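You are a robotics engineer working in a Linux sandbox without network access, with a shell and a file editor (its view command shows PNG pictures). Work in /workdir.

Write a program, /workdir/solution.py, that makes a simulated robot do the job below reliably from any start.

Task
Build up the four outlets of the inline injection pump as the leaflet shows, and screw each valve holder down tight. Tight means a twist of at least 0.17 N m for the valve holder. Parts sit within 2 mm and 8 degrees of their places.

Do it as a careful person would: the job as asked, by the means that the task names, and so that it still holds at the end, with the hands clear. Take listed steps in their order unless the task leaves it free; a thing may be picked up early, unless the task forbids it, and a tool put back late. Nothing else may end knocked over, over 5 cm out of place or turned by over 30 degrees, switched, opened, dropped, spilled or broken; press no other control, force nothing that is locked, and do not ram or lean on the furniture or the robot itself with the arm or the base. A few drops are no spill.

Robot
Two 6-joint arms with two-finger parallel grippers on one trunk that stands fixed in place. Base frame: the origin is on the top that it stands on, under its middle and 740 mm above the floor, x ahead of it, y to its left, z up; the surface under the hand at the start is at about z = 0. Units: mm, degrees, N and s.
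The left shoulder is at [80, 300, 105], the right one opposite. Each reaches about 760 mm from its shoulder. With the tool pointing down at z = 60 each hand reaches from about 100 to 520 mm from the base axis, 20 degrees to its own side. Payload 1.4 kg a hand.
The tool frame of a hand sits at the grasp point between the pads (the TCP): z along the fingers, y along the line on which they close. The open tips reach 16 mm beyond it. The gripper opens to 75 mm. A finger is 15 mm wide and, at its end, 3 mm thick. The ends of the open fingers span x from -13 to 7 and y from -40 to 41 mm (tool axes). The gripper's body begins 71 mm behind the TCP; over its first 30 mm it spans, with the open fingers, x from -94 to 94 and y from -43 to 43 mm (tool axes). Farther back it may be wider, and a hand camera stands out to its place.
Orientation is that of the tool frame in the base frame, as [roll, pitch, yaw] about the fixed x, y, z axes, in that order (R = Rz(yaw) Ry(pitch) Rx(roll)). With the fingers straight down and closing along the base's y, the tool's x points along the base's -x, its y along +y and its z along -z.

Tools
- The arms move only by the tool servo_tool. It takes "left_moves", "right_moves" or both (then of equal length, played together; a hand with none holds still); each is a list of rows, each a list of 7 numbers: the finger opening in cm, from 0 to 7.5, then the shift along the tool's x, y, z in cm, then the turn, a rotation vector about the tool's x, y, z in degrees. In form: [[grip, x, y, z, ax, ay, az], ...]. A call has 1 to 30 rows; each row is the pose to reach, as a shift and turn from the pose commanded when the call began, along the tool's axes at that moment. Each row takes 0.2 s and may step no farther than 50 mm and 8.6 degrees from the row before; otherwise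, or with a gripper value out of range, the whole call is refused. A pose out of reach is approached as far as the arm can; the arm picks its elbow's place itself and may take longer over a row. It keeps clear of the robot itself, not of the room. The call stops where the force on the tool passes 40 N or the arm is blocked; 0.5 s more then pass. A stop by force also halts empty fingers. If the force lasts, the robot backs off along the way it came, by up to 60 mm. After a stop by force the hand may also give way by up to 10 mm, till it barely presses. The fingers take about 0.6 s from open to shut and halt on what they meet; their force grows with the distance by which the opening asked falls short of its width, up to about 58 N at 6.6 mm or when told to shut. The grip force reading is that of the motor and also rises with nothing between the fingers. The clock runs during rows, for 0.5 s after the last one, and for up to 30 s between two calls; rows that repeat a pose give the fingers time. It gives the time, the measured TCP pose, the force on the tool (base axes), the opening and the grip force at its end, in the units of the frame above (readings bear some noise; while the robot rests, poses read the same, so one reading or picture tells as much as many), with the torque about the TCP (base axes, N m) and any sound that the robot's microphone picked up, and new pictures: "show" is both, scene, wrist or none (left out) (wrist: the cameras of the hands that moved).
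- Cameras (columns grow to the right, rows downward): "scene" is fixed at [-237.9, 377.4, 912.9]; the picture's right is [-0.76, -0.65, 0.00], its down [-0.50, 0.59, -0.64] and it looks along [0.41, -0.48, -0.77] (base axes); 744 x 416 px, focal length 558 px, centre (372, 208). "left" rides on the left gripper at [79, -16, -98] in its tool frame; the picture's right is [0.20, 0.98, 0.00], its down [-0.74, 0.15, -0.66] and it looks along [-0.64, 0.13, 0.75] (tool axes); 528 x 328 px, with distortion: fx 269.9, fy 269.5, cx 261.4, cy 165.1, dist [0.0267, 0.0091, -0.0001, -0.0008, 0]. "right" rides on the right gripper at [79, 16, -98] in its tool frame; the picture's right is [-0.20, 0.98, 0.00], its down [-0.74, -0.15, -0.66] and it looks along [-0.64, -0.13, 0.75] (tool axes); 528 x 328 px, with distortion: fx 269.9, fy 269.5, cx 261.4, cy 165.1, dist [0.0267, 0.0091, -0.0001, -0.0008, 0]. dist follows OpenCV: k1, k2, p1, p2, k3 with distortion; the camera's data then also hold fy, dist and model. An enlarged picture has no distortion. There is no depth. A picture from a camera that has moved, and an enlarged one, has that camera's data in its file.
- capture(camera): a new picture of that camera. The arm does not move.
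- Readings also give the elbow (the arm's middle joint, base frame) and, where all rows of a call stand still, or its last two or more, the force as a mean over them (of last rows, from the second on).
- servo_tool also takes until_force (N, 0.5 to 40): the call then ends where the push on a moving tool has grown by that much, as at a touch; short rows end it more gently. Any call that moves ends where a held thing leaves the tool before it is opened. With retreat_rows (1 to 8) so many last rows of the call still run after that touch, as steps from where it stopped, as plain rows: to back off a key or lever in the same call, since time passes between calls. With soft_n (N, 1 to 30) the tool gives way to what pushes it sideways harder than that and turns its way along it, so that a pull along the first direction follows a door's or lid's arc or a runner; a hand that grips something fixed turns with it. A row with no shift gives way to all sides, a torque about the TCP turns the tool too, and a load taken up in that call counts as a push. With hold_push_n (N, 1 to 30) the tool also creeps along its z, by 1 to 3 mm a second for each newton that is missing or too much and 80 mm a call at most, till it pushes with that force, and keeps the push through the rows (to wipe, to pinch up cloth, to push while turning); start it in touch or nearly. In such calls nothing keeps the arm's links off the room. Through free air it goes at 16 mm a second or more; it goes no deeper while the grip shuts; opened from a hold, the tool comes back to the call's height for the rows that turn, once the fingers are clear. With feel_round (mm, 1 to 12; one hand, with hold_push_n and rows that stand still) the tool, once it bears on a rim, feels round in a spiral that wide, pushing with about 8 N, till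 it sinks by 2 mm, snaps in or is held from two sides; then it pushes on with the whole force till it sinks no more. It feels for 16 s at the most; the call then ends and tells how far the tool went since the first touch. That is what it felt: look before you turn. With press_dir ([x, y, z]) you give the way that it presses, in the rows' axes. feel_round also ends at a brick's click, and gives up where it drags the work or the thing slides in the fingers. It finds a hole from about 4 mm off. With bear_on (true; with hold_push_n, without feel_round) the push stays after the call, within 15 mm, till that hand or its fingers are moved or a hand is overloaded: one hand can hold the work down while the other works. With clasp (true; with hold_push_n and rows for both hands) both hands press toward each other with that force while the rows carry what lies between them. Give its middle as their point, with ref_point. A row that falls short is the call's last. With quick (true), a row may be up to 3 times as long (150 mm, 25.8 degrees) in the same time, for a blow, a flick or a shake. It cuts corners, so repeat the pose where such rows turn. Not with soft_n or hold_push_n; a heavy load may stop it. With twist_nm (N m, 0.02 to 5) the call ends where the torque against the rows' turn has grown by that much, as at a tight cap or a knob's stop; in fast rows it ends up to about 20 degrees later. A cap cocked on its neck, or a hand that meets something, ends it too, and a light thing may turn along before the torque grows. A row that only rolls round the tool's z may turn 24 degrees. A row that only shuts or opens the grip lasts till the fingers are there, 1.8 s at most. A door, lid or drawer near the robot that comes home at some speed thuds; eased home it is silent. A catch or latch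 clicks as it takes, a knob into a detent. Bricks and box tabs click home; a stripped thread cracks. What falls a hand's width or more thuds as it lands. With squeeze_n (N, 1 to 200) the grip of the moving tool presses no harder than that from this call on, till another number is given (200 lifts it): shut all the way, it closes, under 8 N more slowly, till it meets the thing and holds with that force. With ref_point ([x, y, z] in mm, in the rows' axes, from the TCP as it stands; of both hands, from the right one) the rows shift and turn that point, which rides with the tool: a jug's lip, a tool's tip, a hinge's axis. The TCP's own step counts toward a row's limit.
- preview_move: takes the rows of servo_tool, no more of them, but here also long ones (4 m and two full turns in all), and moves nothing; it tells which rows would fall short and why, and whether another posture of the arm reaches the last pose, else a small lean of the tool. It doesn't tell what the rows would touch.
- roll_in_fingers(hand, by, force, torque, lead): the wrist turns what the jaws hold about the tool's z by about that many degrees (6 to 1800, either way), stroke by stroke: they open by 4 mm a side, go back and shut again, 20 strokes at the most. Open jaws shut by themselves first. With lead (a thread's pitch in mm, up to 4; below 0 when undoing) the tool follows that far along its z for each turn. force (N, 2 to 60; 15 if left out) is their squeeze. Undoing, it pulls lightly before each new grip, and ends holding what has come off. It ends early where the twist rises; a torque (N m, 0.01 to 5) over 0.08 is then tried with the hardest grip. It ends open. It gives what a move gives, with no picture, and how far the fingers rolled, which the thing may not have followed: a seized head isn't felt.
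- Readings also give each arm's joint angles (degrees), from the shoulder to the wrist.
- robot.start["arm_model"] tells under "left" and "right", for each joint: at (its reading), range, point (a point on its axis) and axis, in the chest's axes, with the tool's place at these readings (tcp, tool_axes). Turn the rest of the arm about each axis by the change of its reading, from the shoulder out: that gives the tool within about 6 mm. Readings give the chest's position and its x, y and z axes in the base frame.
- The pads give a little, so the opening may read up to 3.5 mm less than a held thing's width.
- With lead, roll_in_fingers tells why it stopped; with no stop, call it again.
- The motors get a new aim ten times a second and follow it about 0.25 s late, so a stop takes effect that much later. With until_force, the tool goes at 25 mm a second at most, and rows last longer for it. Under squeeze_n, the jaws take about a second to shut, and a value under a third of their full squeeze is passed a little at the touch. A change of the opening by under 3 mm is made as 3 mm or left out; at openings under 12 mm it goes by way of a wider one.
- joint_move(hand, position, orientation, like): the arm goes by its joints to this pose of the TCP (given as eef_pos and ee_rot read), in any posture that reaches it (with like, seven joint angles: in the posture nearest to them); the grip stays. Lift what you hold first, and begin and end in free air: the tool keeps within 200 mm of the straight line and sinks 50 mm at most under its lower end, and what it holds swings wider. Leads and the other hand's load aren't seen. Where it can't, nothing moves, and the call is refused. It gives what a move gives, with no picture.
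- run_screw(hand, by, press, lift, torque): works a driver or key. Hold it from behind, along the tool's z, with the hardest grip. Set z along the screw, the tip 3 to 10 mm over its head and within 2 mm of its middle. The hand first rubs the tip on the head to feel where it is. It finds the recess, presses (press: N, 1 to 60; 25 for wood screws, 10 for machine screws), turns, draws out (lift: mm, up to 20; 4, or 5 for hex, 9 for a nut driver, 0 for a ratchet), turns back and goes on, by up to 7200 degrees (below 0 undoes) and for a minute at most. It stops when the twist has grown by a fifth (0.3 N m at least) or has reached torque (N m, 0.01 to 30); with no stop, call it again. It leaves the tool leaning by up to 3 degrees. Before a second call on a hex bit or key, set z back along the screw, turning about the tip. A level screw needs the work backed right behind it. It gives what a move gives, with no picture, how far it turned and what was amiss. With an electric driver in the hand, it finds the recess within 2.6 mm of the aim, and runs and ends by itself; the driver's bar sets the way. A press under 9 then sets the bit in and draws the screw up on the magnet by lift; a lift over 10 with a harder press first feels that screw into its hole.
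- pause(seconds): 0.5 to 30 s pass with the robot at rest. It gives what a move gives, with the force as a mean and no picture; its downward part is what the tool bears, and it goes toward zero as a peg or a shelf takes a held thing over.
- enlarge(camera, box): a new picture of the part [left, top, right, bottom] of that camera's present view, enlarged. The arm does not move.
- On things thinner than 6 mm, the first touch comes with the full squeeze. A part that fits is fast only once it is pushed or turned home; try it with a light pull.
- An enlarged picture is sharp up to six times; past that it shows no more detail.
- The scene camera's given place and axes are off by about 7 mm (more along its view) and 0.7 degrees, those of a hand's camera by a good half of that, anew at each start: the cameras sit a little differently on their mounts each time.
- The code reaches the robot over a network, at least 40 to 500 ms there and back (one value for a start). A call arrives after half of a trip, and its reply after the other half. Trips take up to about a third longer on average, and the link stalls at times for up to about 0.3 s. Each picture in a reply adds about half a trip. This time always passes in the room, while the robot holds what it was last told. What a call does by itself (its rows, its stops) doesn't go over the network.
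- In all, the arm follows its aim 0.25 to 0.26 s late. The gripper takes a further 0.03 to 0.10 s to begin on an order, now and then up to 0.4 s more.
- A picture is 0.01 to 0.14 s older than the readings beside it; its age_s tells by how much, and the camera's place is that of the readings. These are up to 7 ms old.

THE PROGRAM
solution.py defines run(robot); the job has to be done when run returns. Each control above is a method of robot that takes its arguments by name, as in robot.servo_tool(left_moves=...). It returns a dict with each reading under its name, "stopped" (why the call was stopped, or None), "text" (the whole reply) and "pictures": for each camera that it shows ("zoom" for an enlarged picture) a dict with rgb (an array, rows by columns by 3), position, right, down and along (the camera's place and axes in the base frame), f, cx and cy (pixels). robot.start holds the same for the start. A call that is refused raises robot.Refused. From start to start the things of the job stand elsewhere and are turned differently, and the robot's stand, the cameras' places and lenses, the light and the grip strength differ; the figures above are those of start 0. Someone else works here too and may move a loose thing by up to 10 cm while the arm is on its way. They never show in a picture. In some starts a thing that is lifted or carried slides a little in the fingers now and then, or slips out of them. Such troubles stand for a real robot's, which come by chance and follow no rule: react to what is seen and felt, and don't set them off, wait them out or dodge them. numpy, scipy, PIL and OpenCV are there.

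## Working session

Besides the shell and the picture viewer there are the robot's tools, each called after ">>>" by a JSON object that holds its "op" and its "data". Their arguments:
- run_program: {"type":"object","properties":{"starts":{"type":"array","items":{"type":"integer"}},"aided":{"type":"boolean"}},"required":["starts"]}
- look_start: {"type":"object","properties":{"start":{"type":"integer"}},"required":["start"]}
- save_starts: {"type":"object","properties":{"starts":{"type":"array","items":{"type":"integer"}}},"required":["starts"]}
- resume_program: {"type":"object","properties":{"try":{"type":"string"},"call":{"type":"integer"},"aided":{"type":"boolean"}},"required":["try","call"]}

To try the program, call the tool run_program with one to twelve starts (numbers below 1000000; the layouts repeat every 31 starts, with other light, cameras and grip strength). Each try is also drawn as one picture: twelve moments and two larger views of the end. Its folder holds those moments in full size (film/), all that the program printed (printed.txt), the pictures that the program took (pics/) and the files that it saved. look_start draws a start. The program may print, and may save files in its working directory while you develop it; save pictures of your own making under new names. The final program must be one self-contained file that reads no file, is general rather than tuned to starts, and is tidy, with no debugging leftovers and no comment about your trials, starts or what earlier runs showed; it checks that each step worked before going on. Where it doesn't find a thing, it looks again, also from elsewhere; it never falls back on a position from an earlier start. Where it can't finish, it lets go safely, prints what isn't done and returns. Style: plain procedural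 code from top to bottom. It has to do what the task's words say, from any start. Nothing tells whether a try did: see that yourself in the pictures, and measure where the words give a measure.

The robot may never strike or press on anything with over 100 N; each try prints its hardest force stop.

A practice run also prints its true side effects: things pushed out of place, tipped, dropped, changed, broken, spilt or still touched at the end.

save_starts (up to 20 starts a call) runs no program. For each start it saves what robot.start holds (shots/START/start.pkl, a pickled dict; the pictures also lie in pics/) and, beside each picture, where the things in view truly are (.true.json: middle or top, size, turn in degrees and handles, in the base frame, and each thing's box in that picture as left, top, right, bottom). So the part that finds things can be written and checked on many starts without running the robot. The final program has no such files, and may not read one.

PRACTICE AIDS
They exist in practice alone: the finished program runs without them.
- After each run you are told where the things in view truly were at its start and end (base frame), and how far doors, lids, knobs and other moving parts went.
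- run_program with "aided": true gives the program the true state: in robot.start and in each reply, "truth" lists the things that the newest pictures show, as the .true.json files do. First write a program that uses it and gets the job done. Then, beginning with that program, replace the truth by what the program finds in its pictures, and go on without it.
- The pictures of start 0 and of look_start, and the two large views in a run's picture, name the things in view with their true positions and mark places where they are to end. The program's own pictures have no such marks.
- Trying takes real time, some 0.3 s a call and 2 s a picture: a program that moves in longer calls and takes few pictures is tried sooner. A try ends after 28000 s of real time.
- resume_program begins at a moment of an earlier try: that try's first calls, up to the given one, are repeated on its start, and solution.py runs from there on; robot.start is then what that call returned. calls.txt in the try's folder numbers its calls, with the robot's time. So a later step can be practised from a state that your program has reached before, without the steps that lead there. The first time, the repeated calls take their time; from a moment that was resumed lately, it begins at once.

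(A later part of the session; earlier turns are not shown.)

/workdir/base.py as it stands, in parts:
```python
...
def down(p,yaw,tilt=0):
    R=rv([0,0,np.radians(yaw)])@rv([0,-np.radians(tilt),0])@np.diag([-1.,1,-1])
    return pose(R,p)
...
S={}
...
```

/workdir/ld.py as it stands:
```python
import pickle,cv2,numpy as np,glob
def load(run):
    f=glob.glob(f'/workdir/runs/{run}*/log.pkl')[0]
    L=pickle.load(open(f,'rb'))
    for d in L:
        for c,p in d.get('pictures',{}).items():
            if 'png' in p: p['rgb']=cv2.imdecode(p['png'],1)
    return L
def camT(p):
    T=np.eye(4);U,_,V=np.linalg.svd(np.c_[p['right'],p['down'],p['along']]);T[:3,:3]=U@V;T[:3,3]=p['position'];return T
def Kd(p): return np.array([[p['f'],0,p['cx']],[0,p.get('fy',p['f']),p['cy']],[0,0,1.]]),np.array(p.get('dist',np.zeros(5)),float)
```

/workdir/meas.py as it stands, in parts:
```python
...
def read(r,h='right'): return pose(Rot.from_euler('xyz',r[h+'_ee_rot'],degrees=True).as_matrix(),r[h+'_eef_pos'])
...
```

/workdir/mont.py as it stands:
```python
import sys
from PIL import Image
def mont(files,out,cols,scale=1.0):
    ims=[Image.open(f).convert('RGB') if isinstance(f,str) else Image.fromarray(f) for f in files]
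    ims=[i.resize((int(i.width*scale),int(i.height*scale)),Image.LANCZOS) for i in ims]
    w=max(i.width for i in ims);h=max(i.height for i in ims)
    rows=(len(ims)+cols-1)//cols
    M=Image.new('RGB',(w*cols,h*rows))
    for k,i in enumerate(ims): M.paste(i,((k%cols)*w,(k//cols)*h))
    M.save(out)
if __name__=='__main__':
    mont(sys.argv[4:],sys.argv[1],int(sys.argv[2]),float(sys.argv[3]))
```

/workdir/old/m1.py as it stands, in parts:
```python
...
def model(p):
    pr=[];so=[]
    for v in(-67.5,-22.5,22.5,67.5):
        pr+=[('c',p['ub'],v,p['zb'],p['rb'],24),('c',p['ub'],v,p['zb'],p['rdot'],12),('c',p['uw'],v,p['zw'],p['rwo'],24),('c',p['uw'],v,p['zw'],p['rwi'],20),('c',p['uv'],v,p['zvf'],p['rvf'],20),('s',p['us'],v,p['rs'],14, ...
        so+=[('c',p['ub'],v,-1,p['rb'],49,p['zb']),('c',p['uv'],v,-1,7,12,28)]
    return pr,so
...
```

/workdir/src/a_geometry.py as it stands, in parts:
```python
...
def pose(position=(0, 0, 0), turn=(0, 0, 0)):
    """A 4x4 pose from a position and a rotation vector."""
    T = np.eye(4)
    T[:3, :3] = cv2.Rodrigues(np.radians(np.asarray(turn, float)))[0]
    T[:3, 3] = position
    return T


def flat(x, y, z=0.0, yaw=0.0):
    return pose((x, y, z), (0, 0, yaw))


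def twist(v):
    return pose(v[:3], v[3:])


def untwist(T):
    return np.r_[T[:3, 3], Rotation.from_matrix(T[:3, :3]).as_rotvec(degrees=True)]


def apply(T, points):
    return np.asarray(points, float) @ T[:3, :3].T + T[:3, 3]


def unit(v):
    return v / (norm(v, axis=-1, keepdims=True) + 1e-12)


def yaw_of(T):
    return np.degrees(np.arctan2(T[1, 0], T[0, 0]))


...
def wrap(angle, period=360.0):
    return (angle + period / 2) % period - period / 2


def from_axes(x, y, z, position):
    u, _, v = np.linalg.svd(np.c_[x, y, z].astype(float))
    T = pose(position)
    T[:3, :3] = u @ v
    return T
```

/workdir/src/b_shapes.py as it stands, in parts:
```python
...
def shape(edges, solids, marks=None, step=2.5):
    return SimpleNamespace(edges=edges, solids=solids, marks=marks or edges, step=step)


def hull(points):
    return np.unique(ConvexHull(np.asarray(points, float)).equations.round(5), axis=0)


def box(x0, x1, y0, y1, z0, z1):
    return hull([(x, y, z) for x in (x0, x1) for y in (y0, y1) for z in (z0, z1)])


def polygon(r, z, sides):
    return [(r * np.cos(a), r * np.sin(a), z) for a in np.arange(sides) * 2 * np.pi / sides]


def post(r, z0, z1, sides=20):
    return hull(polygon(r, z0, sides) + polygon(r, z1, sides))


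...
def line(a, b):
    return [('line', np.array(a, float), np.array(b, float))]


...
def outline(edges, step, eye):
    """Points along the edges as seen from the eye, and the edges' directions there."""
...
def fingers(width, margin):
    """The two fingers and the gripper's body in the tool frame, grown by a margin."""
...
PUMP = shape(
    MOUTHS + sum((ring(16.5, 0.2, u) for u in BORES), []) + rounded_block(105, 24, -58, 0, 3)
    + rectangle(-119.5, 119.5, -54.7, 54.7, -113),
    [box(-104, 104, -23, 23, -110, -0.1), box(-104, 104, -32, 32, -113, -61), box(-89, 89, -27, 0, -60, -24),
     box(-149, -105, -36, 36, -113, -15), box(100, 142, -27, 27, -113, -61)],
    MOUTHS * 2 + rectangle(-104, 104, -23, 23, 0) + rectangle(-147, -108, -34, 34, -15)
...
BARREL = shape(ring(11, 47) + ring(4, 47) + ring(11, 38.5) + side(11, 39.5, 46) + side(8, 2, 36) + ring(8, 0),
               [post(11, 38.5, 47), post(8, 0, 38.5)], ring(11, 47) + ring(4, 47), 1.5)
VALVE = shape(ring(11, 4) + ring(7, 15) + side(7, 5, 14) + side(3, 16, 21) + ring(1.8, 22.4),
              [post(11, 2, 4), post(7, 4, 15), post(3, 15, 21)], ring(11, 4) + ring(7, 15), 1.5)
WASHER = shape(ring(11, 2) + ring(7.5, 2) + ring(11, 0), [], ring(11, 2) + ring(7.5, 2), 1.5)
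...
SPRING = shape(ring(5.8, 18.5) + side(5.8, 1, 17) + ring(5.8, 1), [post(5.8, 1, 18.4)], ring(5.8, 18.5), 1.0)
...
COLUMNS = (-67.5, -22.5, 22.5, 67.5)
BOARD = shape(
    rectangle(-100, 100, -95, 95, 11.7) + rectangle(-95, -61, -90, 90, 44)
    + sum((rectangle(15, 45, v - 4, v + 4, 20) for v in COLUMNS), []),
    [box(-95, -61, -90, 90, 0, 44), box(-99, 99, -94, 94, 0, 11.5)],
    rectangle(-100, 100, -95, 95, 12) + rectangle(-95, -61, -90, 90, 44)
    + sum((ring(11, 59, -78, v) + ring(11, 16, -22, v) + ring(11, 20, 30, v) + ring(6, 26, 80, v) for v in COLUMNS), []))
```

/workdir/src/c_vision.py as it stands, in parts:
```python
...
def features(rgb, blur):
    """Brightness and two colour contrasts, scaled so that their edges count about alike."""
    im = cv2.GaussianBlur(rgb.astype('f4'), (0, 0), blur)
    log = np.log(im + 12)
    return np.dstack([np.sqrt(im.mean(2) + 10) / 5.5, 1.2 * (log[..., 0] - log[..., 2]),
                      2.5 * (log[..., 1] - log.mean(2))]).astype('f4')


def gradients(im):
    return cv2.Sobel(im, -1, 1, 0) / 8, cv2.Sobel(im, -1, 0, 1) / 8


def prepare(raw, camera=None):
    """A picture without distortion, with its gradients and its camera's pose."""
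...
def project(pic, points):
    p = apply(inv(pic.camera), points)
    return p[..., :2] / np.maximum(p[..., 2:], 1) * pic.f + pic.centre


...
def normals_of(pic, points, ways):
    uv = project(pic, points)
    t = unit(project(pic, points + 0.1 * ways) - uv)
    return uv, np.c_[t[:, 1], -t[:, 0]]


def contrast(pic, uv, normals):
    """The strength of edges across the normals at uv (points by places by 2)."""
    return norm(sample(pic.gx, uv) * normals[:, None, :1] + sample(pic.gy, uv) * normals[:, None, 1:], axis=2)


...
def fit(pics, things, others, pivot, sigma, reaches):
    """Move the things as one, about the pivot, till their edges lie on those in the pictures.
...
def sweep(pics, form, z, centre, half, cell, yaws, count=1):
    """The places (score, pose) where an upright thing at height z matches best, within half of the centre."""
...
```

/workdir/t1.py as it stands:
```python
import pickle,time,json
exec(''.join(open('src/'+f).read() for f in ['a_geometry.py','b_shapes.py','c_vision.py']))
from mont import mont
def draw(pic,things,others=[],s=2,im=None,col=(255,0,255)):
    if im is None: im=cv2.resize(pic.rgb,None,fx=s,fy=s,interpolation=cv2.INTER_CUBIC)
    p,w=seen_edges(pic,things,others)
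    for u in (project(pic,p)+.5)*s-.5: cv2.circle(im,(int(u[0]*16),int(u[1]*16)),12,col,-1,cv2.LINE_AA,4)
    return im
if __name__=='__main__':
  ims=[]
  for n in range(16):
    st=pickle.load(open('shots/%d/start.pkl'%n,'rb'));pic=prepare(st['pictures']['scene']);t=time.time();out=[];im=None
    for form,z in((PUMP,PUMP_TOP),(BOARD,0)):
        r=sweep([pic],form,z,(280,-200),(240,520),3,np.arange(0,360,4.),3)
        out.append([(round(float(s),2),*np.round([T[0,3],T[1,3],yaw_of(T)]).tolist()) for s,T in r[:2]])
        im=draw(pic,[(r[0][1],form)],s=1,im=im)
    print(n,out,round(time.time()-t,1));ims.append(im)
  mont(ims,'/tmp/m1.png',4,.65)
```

View /tmp/m1.png

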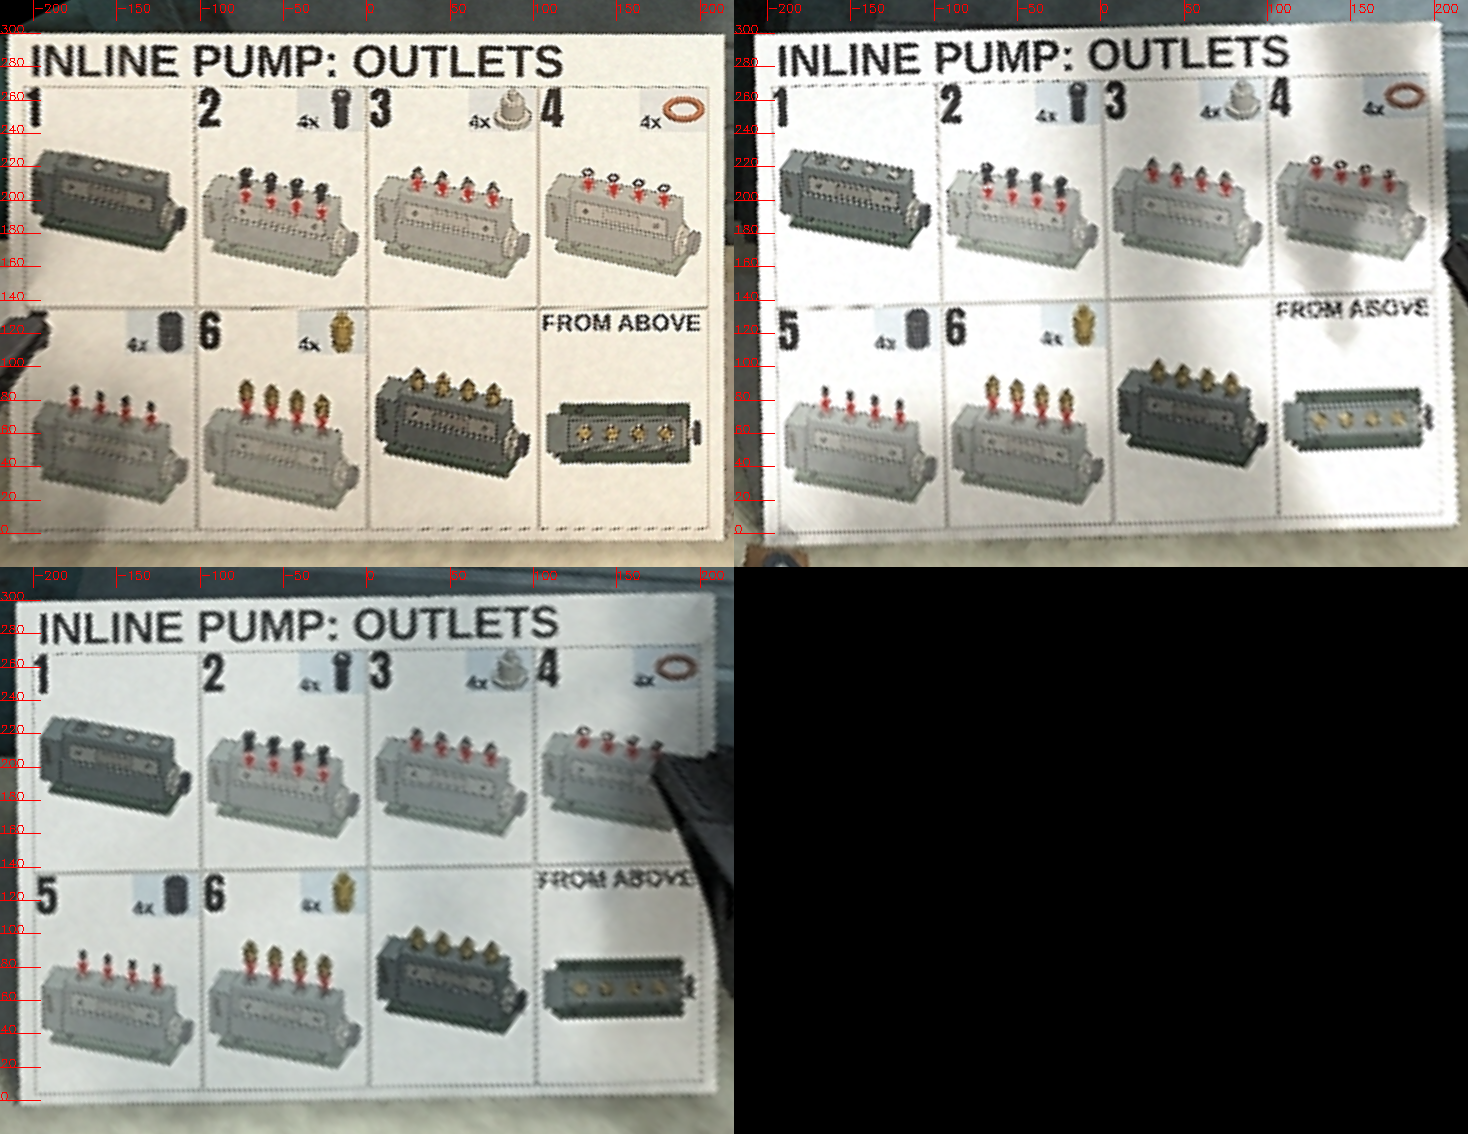

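```bash
cd /workdir
cat > src/d_arm.py <<'E'
# ---------------------------------------------------------------- the arm's model and its calibration
# The calibration holds six joint offsets, six joint compliances, a twist of the tool and the stand's height and lean.

JOINTS = [0, 1, 3, 4, 5, 6]
EXPECTED = np.r_[[2.5] * 6, 0.01, 0.5, 0.5, 0.8, 0.8, 0.01, 1, 0.5, 1, 0.4, 0.4, 0.4, 1.5, 0.1, 0.1]
PLAY = np.diag(np.square([0.5, 0.5, 0.5, 0.15, 0.15, 0.15]))


def arm_of(hand):
    m, start = S.robot.start['arm_model'][hand], S.robot.start
    return SimpleNamespace(
        hand=hand, chest=from_axes(*start['chest axes'], start['chest position']), zero=np.array(m['at'])[JOINTS],
        axes=unit(np.array(m['axis'])[JOINTS]), points=np.array(m['point'])[JOINTS],
        limits=np.array(m['range'])[JOINTS].T, tool=from_axes(*m['tool_axes'], m['tcp']))


def chain(arm, q):
    """The tool's pose at joint angles q, the joints' points, and the tool's motion for a degree of each joint."""
    T, axes, points = arm.chest, [], []
    for axis, point, angle in zip(arm.axes, arm.points, q - arm.zero):
        axes.append(T[:3, :3] @ axis)
        points.append(apply(T, point))
        step = pose(turn=axis * angle)
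        step[:3, 3] = point - step[:3, :3] @ point
        T = T @ step
    T = T @ arm.tool
    axes, points = np.array(axes), np.array(points)
    return T, points, np.c_[np.radians(np.cross(axes, T[:3, 3] - points)) @ T[:3, :3], axes @ T[:3, :3]].T


def adjoint(T):
    R = T[:3, :3]
    return np.block([[R, np.radians(np.cross(T[:3, 3], R.T).T)], [0 * R, R]])


def true_chain(q):
    """As chain, for where the calibrated working arm truly is; also how that depends on the calibration."""
    T, p, J = chain(S.arm, q)
    axes = J[3:].T @ T[:3, :3].T
    masses = np.array([0, 1.3, 1.0, 0.45, 0.4, 0.7])
    centres = np.vstack([(p[:4] + p[1:5]) / 2, p[5], apply(T, (-43, 0, -90))])
    moment = np.cumsum((masses[:, None] * centres)[::-1], 0)[::-1] - np.cumsum(masses[::-1])[::-1, None] * p
    load = (np.cross(moment, (0, 0, -9.81e-3)) * axes).sum(1)
    T, p, J = chain(S.arm, q + S.cal[:6] + S.cal[6:12] * load)
    T = pose((0, 0, S.cal[18]), (*S.cal[19:21], 0)) @ T @ twist(S.cal[12:18])
    return T, p, J, np.c_[J, J * load, np.eye(6), adjoint(inv(T))[:, 2:5]]


def tool_at(q):
    return S.fix @ true_chain(q)[0]


def solve(model, goal, q, limits):
    """Joint angles near q at which the model's tool is at the goal, or None."""
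    for _ in range(25):
        T, _, J = model(q)[:3]
        error = untwist(inv(T) @ goal)
        if norm(error) < 0.01:
            return q
        step = np.linalg.solve(J.T @ J + 1e-4 * np.eye(6), J.T @ error)
        new = np.clip(q + step * min(1, 30 / np.abs(step).max()), *limits)
        if norm(new - q) < 1e-4:
            break
        q = new
    return None


def joints_for(goal, q=None, margin=1.0):
    """Joint angles that put the working tool truly at the goal, or None."""
    goal = inv(S.fix) @ goal
    if q is None:
        heading = bearing(goal[:3, 3])
        q = np.r_[heading, 15, 80, 60, 90, np.clip(wrap(heading - yaw_of(goal) + 180), -110, 110)]
    return solve(true_chain, goal, q, S.arm.limits + [[margin], [-margin]])


def bearing(point):
    x, y, _ = point - apply(S.arm.chest, S.arm.points[0])
    return np.degrees(np.arctan2(y, x))


def calibrate():
    """Fit the calibration and the poses of pump and board to all sightings of them."""
    n = len(EXPECTED)
    anchors = list({id(s.anchor): s.anchor for s in S.sightings}.values())
    for _ in range(4):
        H = np.diag(1 / np.square(np.r_[EXPECTED, np.tile([50, 50, 0.7, 20], len(anchors))]))
        pull = -H @ np.r_[S.cal, np.ravel([(0, 0, a.pose[2, 3] - a.height, 0) for a in anchors])]
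        for s in S.sightings:
            T, _, _, by_cal = true_chain(s.q)
            k = n + 4 * [a is s.anchor for a in anchors].index(True)
            J = np.zeros((6, len(H)))
            J[:, :n], J[:, k:k + 4] = by_cal, -adjoint(inv(s.tool))[:, (0, 1, 2, 5)]
            error = untwist(inv(T) @ s.anchor.pose @ s.tool)
            W = s.weight / (1 + error @ s.weight @ error / 40)
            H += J.T @ W @ J
            pull += J.T @ W @ error
        x = np.linalg.solve(H, pull)
        S.cal = S.cal + x[:n]
        for a, d in zip(anchors, x[n:].reshape(-1, 4)):
            a.pose = a.pose @ flat(*d)
    S.fix = np.eye(4)


E
python3 - <<'E'
import pickle
st=pickle.load(open('/workdir/shots/1/start.pkl','rb'))
print([k for k in st]); print(st['text'][:1500])
E
cat runs/006_start1/calls.txt | head -8 | cut -c1-300
```

```text
['stopped', 'text', 'clock', 'left_eef_pos', 'left_ee_rot', 'left_force', 'left_moment', 'left_width', 'left_grip_force', 'left_joint angles', 'left_elbow', 'right_eef_pos', 'right_ee_rot', 'right_force', 'right_moment', 'right_width', 'right_grip_force', 'right_joint angles', 'right_elbow', 'chest position', 'chest axes', 'pictures', 'arm_model']
clock: 0.0
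left_eef_pos: [398.7, 297.1, 131.6]
left_ee_rot: [-179.7, 0.3, -179.8]
left_force: [1.2, 0.6, -0.1]
left_moment: [0.0, -0.05, -0.03]
left_width: 75.0
left_grip_force: 0.0
left_joint angles: [0.3, 24.8, 0.0, 72.7, 82.2, 89.7, 0.5]
left_elbow: [191.2, 298.8, 345.0]
right_eef_pos: [398.0, -297.6, 131.1]
right_ee_rot: [179.8, 0.1, 179.8]
right_force: [-0.2, 0.1, 0.0]
right_moment: [0.0, 0.01, 0.03]
right_width: 75.0
right_grip_force: 0.0
right_joint angles: [0.2, 24.8, 0.0, 72.8, 82.3, 89.8, 0.5]
right_elbow: [191.0, -299.0, 345.1]
chest position: [0.0, -0.1, 105.0]
chest axes: [[1.0, 0.0, 0.0], [0.0, 1.0, 0.0], [0.0, 0.0, 1.0]]
1 1.8 s servo_tool
2 5.0 s servo_tool
3 5.3 s enlarge
4 9.9 s servo_tool
5 12.9 s servo_tool
6 13.2 s enlarge
7 15.4 s servo_tool
8 17.4 s servo_tool
```

```bash
cd /workdir && cat > src/e_moves.py <<'E'
# ---------------------------------------------------------------- moves

class_placeholder = None


def reading(hand):
    T = pose(S.reply[hand + '_eef_pos'])
    T[:3, :3] = Rotation.from_euler('xyz', S.reply[hand + '_ee_rot'], degrees=True).as_matrix()
    return T


def read_joints(arm):
    """The joint angles, made finer by the reading of the tool's pose."""
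    q = np.array(S.reply[arm.hand + '_joint angles'])[JOINTS]
    fine = solve(lambda a: chain(arm, a), reading(arm.hand), q, np.array([q - 3, q + 3]))
    return q if fine is None else fine


def note(reply):
    S.reply = reply
    S.q = read_joints(S.arm)
    S.width = reply[S.arm.hand + '_width']
    return reply


def tool():
    return tool_at(S.q)


def between(waypoints, mm, degrees, arm=None):
    """Joint angles along the waypoints, in steps no longer than given."""
    steps = []
    for a, b in zip(waypoints, waypoints[1:]):
        poses = [chain(arm or S.arm, q)[0] for q in np.linspace(a, b, 5)]
        size = [untwist(inv(A) @ B) for A, B in zip(poses, poses[1:])]
        n = int(4 * max(max(norm(d[:3]) / mm, norm(d[3:]) / degrees) for d in size)) + 1
        steps += list(np.linspace(a, b, n + 1)[1:])
    return steps


def play(steps, opening=None, arm=None, **options):
    """Run through the joint angles, a row each. Gives why it stopped short, if it did."""
    arm = arm or S.arm
    if opening is not None:
        S.opening[arm.hand] = opening
    for k in range(0, len(steps), 30):
        origin = inv(chain(arm, read_joints(arm) if k == 0 else steps[k - 1])[0])
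        rows = [[S.opening[arm.hand] / 10, *untwist(origin @ chain(arm, q)[0]) / (10, 10, 10, 1, 1, 1)]
                for q in steps[k:k + 30]]
        last = {key: value for key, value in options.items() if key != 'show' or k + 30 >= len(steps)}
        if note(S.robot.servo_tool(**{arm.hand + '_moves': np.array(rows).tolist()}, **last))['stopped']:
            break
    return S.reply['stopped']


def grip(opening, **options):
    return play([S.q] * 3, opening, **options)


def straight(goal, mm=8.0, q=None):
    """Joint angles along the straight line to the goal, as far as the arm reaches."""
    q = S.q if q is None else q
    start, steps = tool_at(q), []
    d = untwist(inv(start) @ goal)
    for share in np.linspace(0, 1, int(max(norm(d[:3]) / mm, norm(d[3:]) / 5)) + 2)[1:]:
        q = joints_for(start @ twist(d * share), q, 0.0)
        if q is None:
            break
        steps.append(q)
    return steps


def shifted(T, dz):
    return pose((0, 0, dz)) @ T


def leaned(T, angle):
    """The pose with the fingers turned outward, away from the arm's base, about their tips."""
    tips, heading = apply(T, (0, 0, 16)), np.radians(bearing(T[:3, 3]))
    return pose(tips, angle * np.array([np.sin(heading), -np.cos(heading), 0])) @ pose(-tips) @ T


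def within_reach(T, q=None):
    """Joint angles for the pose, leaned as little as need be, or None."""
    for angle in range(0, 46, 3):
        found = joints_for(leaned(T, angle), q, 3.0)
        if found is not None:
            return found
    return None


# ---------------------------------------------------------------- keeping clear

def hand_points(width):
    """Points over the hand, in the tool frame."""
    points = []
    for z in (15.7, 11, 5, -2, -10, -20, -31, -43, -56, -66):
        back = np.interp(-z, (-16, 4, 28, 43, 56), (-6, -21, -42, -64, -95))
        for y in (width / 2, width / 2 + np.interp(-z, (-16, 5, 66), (3, 6.6, 30))):
            points += [(x, s * y, z) for x in np.linspace(back, 7, 4 + int(-back / 12)) for s in (1, -1)]
    points += [(x, y, z) for x in np.linspace(-95, 8, 6) for y in (-43, -15, 15, 43) for z in (-68, -92)]
    points += [np.add(p, (-43, 0, 0)) for z in (-120, -155, -190) for p in polygon(32, z, 6)]
    points += [S.camera[:3, 3] + (3, 0, -12) + s * 18 * axis for axis in np.eye(3) for s in (1, -1)]
    return np.array(points, float)


def obstacles(spare=None):
    """All that the hand keeps clear of. Behind the work, where the leaflets lean, it does not go at all."""
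    back = max(apply(S.board.pose, [(u, v, 0) for u in (-100, 100) for v in (-95, 95)])[:, 0].max(),
               S.pump.pose[0, 3] + 90)
    wall = hull([(back + d + 0.55 * z, y, z) for d in (0, 300) for y in (-900, 900) for z in (0, 270)])
    room = shape([], [box(-900, 900, -1200, 1200, -50, 0), wall])
    things = [(np.eye(4), room), (flat(0, 0), MAST), (S.pump.pose, PUMP), (S.board.pose, BOARD)]
    things += [(flat(*apply(arm.chest, arm.points[0])[:2]), ARM_FOOT) for arm in (S.arm, S.other)]
    return things + [(p.pose, p.kind.form) for p in S.parts if p is not spare and p is not S.held]


def distances(points, things):
    best = np.full(len(points), 1e3)
    for T, form in things:
        p = apply(inv(T), points)
        for planes in form.solids:
            best = np.minimum(best, (p @ planes[:, :3].T + planes[:, 3]).max(1))
    return best


def clearance(q, points, things, least):
    """The hand's room at q, as a multiple of what it should have: least at the fingertips, more behind them."""
    T, joints = true_chain(q)[:2]
    p = apply(S.fix @ T, points)
    upper = joints[2] - joints[1]
    along = np.clip((p - joints[1]) @ upper / (upper @ upper), 0, 1)
    room = np.minimum(distances(p, things), norm(p - joints[1] - np.outer(along, upper), axis=1) - 36)
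    return (room / (least + 0.08 * np.clip(16 - points[:, 2], 0, 80))).min()


def travel(goal, opening=None, **options):
    """Go to the joint angles by the lowest free way: up, across and down."""
    points = hand_points(max(S.width, opening or 0))
    if S.held:
        points = np.vstack([points, apply(S.in_hand, polygon(11, 0, 8) + polygon(11, S.held.kind.height, 8))])
    things, ends, best = obstacles(), [S.q, goal], None
    for height in (0, 70, 100, 130, 160, 185, 205, 225, 245, 265):
        tops = [q if tool_at(q)[2, 3] >= height else within_reach(shifted(tool_at(q), height - tool_at(q)[2, 3]), q)
                for q in ends]
        if any(q is None for q in tops):
            continue
        way = [S.q, *tops, goal]
        inner = [q for q in between(way, 14, 8) if min(norm(tool_at(q)[:3, 3] - tool_at(e)[:3, 3]) for e in ends) > 12]
        room = min([clearance(q, points, things, 9) for q in inner] + [1])
        if best is None or room > best[0] + 0.05:
            best = (room, way)
        if room >= 1:
            break
    if best[0] < 0.25:
        return 'no free way'
    way = [q for k, q in enumerate(best[1]) if k == 0 or norm(q - best[1][k - 1]) > 1e-6]
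    steps = sum((between([a, b], 30, 7) + [b] for a, b in zip(way, way[1:])), [])
    return play(steps + [goal], opening, **options)


def settle(goal, opening=None, **options):
    """Come down on the goal with each joint turning the same way every time, so that friction acts alike."""
    q, above = joints_for(goal, S.q, 0.0), joints_for(shifted(goal, 5), S.q, 0.0)
    if q is None:
        return 'out of reach'
    back = (q if above is None else above) + (0.35, 0, 0, 0, 0, 0)
    return play(between([S.q, back], 12, 5) + [back] + list(np.linspace(back, q, 4)[1:]) + [q, q], opening, **options)


E
sed -i '/^class_placeholder = None$/,+2d' src/e_moves.py
cat >> src/b_shapes.py <<'E'
MAST = shape([], [post(50, 0, 80), post(25, 0, 700)])
ARM_FOOT = shape([], [post(42, 0, 110), box(-40, 40, -100, 100, 0, 8)])


E
cat > src/f_looks.py <<'E'
# ---------------------------------------------------------------- looking with the hand camera

def hand_picture(raw, q, width):
    pic = prepare(raw, tool_at(q) @ S.camera)
    pic.q, pic.width = q, width
    return aim(pic)


def aim(pic):
    """Set the picture's camera, and the fingers in front of it, by the present calibration."""
    T = tool_at(pic.q)
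    pic.camera, pic.cover = T @ S.camera, [(T, fingers(pic.width, 1.0))]
    return pic


def pictures(point=None, zoom=3.0):
    """The hand camera's present picture, and an enlarged one round the point."""
    hand = S.arm.hand
    raw = S.reply['pictures'].get(hand) or S.robot.capture(camera=hand)['pictures'][hand]
    pics = [hand_picture(raw, S.q, S.width)]
    if point is not None:
        size = np.array(pics[0].rgb.shape[1::-1])
        middle = np.clip(project(pics[0], point), size / zoom / 2, size - size / zoom / 2)
        corners = np.r_[middle - size / zoom / 2, middle + size / zoom / 2]
        pics.append(hand_picture(S.robot.enlarge(camera=hand, box=corners.tolist())['pictures']['zoom'], S.q, S.width))
    return pics


def find_fingers(pics):
    """Set where the camera is on the hand, by the fingers' outline in pictures with the same opening."""
    edges = []
    for s in (1, -1):
        y = pics[0].width / 2 + 0.07
        edges += line((5.5, s * y, 15.5), (-5, s * y, 15.5)) + line((-6.5, s * y, 14.3), (-21, s * y, -5.3))
        edges += line((6.43, s * (y + 3.26), 12.5), (6.69, s * (y + 5.87), -2.5))
        edges += line((6.2, s * (y + 0.4), 15.6), (6.5, s * (y + 2.2), 15.9)) * 2
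    form = shape(edges, [], step=0.8)
    mean = SimpleNamespace(**vars(pics[0]))
    mean.im = np.percentile([features(pic.rgb, 0.7) for pic in pics], 70, axis=0).astype('f4') * np.float32([1, 0, 0])
    mean.gx, mean.gy = gradients(mean.im)
    mean.camera, mean.cover = S.camera, []
    points, ways = outline(edges, 1.5, np.zeros(3))
    normals = normals_of(mean, points, ways)[1]
    shifts = np.stack(np.meshgrid(*[np.arange(-10, 10.1, 1.0)] * 3), -1).reshape(-1, 3)
    g = contrast(mean, project(mean, points[:, None] + shifts), normals)
    start = pose(shifts[(g / (g + 0.05)).mean(0).argmax()])
    found = fit([mean], [(start, form)], [], start, (3, 3, 3, 0.2, 0.2, 0.2), (1.5, 1, 1, 0.7, 0.7, 0.7))
    S.camera = inv(found.motion @ start) @ S.camera
    return found.score


def belongs(part, anchor):
    return part.anchor is anchor and part is not S.held


def held_thing():
    return [(tool() @ S.in_hand, S.held.kind.form)] if S.held else []


def locate(pics, anchor, wide=0.0):
    """Correct the tool's pose by the pump or the board in the pictures, searching as wide as given. Gives the fit."""
    things = [(anchor.pose, anchor.form)]
    if anchor is S.board:
        things += [(p.pose, p.kind.form) for p in S.parts if belongs(p, anchor)]
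    others = [(p.pose, p.kind.form) for p in S.parts if p is not S.held and not (anchor is S.board is p.anchor)]
    others += [(a.pose, a.form) for a in (S.pump, S.board) if a is not anchor] + held_thing()
    T, start = tool_at(pics[0].q), np.eye(4)
    if wide:
        yaws = yaw_of(anchor.pose) + np.arange(-9, 9.1, 1.5)
        spot = sweep(pics[:1], anchor.form, anchor.pose[2, 3], anchor.pose[:2, 3], (wide, wide), 2, yaws)[0][1]
        start = spot @ inv(anchor.pose)
    things = [(start @ P, form) for P, form in things]
    if wide:
        found = fit(pics, things, others, start @ T, (8, 8, 8, 3, 3, 3), (5, 4, 4, 3, 3, 2, 2, 1.5, 1, 0.7, 0.7))
    else:
        found = fit(pics, things, others, T, (1.5, 1.5, 1.5, 0.15, 0.15, 0.15), (3, 2, 1.5, 1, 0.7, 0.4))
    found.good = found.score > 0.35 and found.count > 60
    if found.good:
        S.fix = inv(found.motion @ start) @ S.fix
        spread = inv(found.info + np.eye(6) * 1e-2) * 2 + PLAY
        found.sighting = SimpleNamespace(q=pics[0].q, anchor=anchor, weight=inv(spread),
                                         tool=inv(anchor.pose) @ tool_at(pics[0].q))
        for pic in pics:
            aim(pic)
    return found


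E
cat > t3.py <<'E'
from t1 import *
from ld import load
exec(''.join(open('src/'+f).read() for f in ['a_geometry.py','b_shapes.py','c_vision.py','d_arm.py','e_moves.py','f_looks.py']))
st=pickle.load(open('shots/1/start.pkl','rb'))
S.robot=SimpleNamespace(start=st);S.arm=arm_of('right');S.cal=np.zeros(21);S.fix=np.eye(4);S.held=None;S.reply=st
raw=st['pictures']['right'];S.camera=inv(reading('right'))@from_axes(raw['right'],raw['down'],raw['along'],raw['position']);C0=S.camera.copy()
S.pump=SimpleNamespace(pose=flat(277,-539,124,-92),form=PUMP,height=124);S.board=SimpleNamespace(pose=flat(367,-248,0,-88),form=BOARD,height=0)
def parts():
    S.parts=[SimpleNamespace(pose=S.board.pose@flat(u,v,z),kind=SimpleNamespace(form=f),anchor=S.board) for f,u,z in[(BARREL,-78,12),(VALVE,-22,12),(WASHER,30,20),(SPRING,80,12)] for v in COLUMNS]
parts()
V=[]
for d in load('006'):
    if 'right_eef_pos' in d:
        note(d);V.append((d['tag'],[]))
    for c,p in d['pictures'].items():
        if c=='right' or (c=='zoom' and p['rgb'].shape[1]==528): V[-1][1].append(hand_picture(p,S.q,S.width))
T=[p for t,p in V if t=='tray'];P=[p for t,p in V if t=='pump']
for k in range(4):
    S.camera=C0.copy();t=time.time()
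    s=find_fingers([p[0] for p in T[4*k:4*k+4]+P[4*k:4*k+4]]);print(round(s,2),apply(S.camera@inv(C0),(0,0,16)).round(2),untwist(S.camera@inv(C0))[3:].round(2),round(time.time()-t,1))
if __name__=='__main__':
  S.sightings=[]
  for a,W in((S.board,T[:4]),(S.pump,P[:4])):
    for p in W:
        S.fix=np.eye(4);aim(p[0]);t=time.time();f=locate(p[:1],a,30);print(round(f.score,2),f.count,untwist(inv(true_chain(p[0].q)[0])@tool_at(p[0].q)).round(1),round(time.time()-t,1))
        if f.good:S.sightings.append(f.sighting)
  calibrate();parts();print(S.cal.round(2),untwist(S.pump.pose).round(1),untwist(S.board.pose).round(1))
  for a,W in((S.board,T[4:]),(S.pump,P[4:])):
    R=[]
    for p in W:
        S.fix=np.eye(4);[aim(x) for x in p];t=time.time();f=locate(p,a);R.append(np.r_[f.score,f.count,untwist(inv(true_chain(p[0].q)[0])@tool_at(p[0].q)),time.time()-t])
        S.sightings.append(f.sighting)
    print(np.mean(R,0).round(2),np.std(R,0).round(2),np.min(R,0)[:2])
  calibrate();print(S.cal.round(2),untwist(S.pump.pose).round(1),untwist(S.board.pose).round(1))
E
python3 t3.py
```

```text
0.93 [ 4.36  1.58 14.57] [-0.12 -0.03  0.12] 0.1
0.9 [ 4.4   1.59 14.46] [-0.14 -0.02  0.07] 0.1
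0.93 [ 4.39  1.58 14.56] [-0.12 -0.03  0.13] 0.1
0.94 [ 4.42  1.59 14.55] [-0.14 -0.03  0.08] 0.1
0.84 862 [-8.7 -3.4 -1.7  1.6 -0.6  1.4] 0.3
0.84 889 [-1.8  8.7 -2.3 -0.6 -1.4  1.6] 0.3
0.82 1286 [-8.3  4.4 -0.9  0.5 -1.6  1.7] 0.3
0.8 1180 [-4.4  7.7 -3.  -0.3 -1.4  1.7] 0.3
0.68 293 [ 1.3 -1.4 -0.   1.  -0.4  2.4] 0.1
0.81 182 [-1.2 -5.2 -0.2  0.7 -0.6  2.6] 0.1
0.74 290 [ 0.  -2.4 -0.7  1.5 -0.2  2.7] 0.1
0.76 248 [-1.4 -2.6  0.9  0.6 -1.2  2.5] 0.1
[-0.8  -1.89  0.04 -1.26  0.77  0.73 -0.    0.14  0.22  0.22  1.7  -0.
 -0.46 -0.23 -0.77 -0.17 -0.24  0.13 -0.07  0.08 -0.24] [ 272.2 -540.5  124.8   -0.    -0.   -91.1] [ 360.6 -259.2   -0.8    0.     0.   -88.2]
[ 8.40000e-01  1.24823e+03 -8.00000e-02 -3.80000e-01 -3.10000e-01
  1.00000e-01  2.00000e-02 -1.00000e-02  6.00000e-02] [3.0000e-02 4.8955e+02 5.5000e-01 7.9000e-01 4.4000e-01 2.0000e-01
 1.6000e-01 1.4000e-01 2.0000e-02] [  0.77339423 453.        ]
[ 8.1000e-01  3.7135e+02  3.6000e-01 -9.0000e-01  5.0000e-01 -3.0000e-01
  1.1000e-01  4.0000e-02  3.0000e-02] [7.0000e-02 1.0397e+02 6.0000e-01 6.4000e-01 4.3000e-01 1.7000e-01
 1.4000e-01 1.4000e-01 0.0000e+00] [  0.72238779 115.        ]
[-0.68 -0.74  0.99 -1.46  0.79  0.65  0.    0.08 -0.05  0.47  1.62  0.
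 -0.48 -0.01 -0.48 -0.24  0.06  0.02 -0.9   0.04 -0.67] [ 274.1 -541.6  125.1   -0.    -0.   -90.9] [ 362.6 -257.5   -0.9    0.     0.   -87.9]
```

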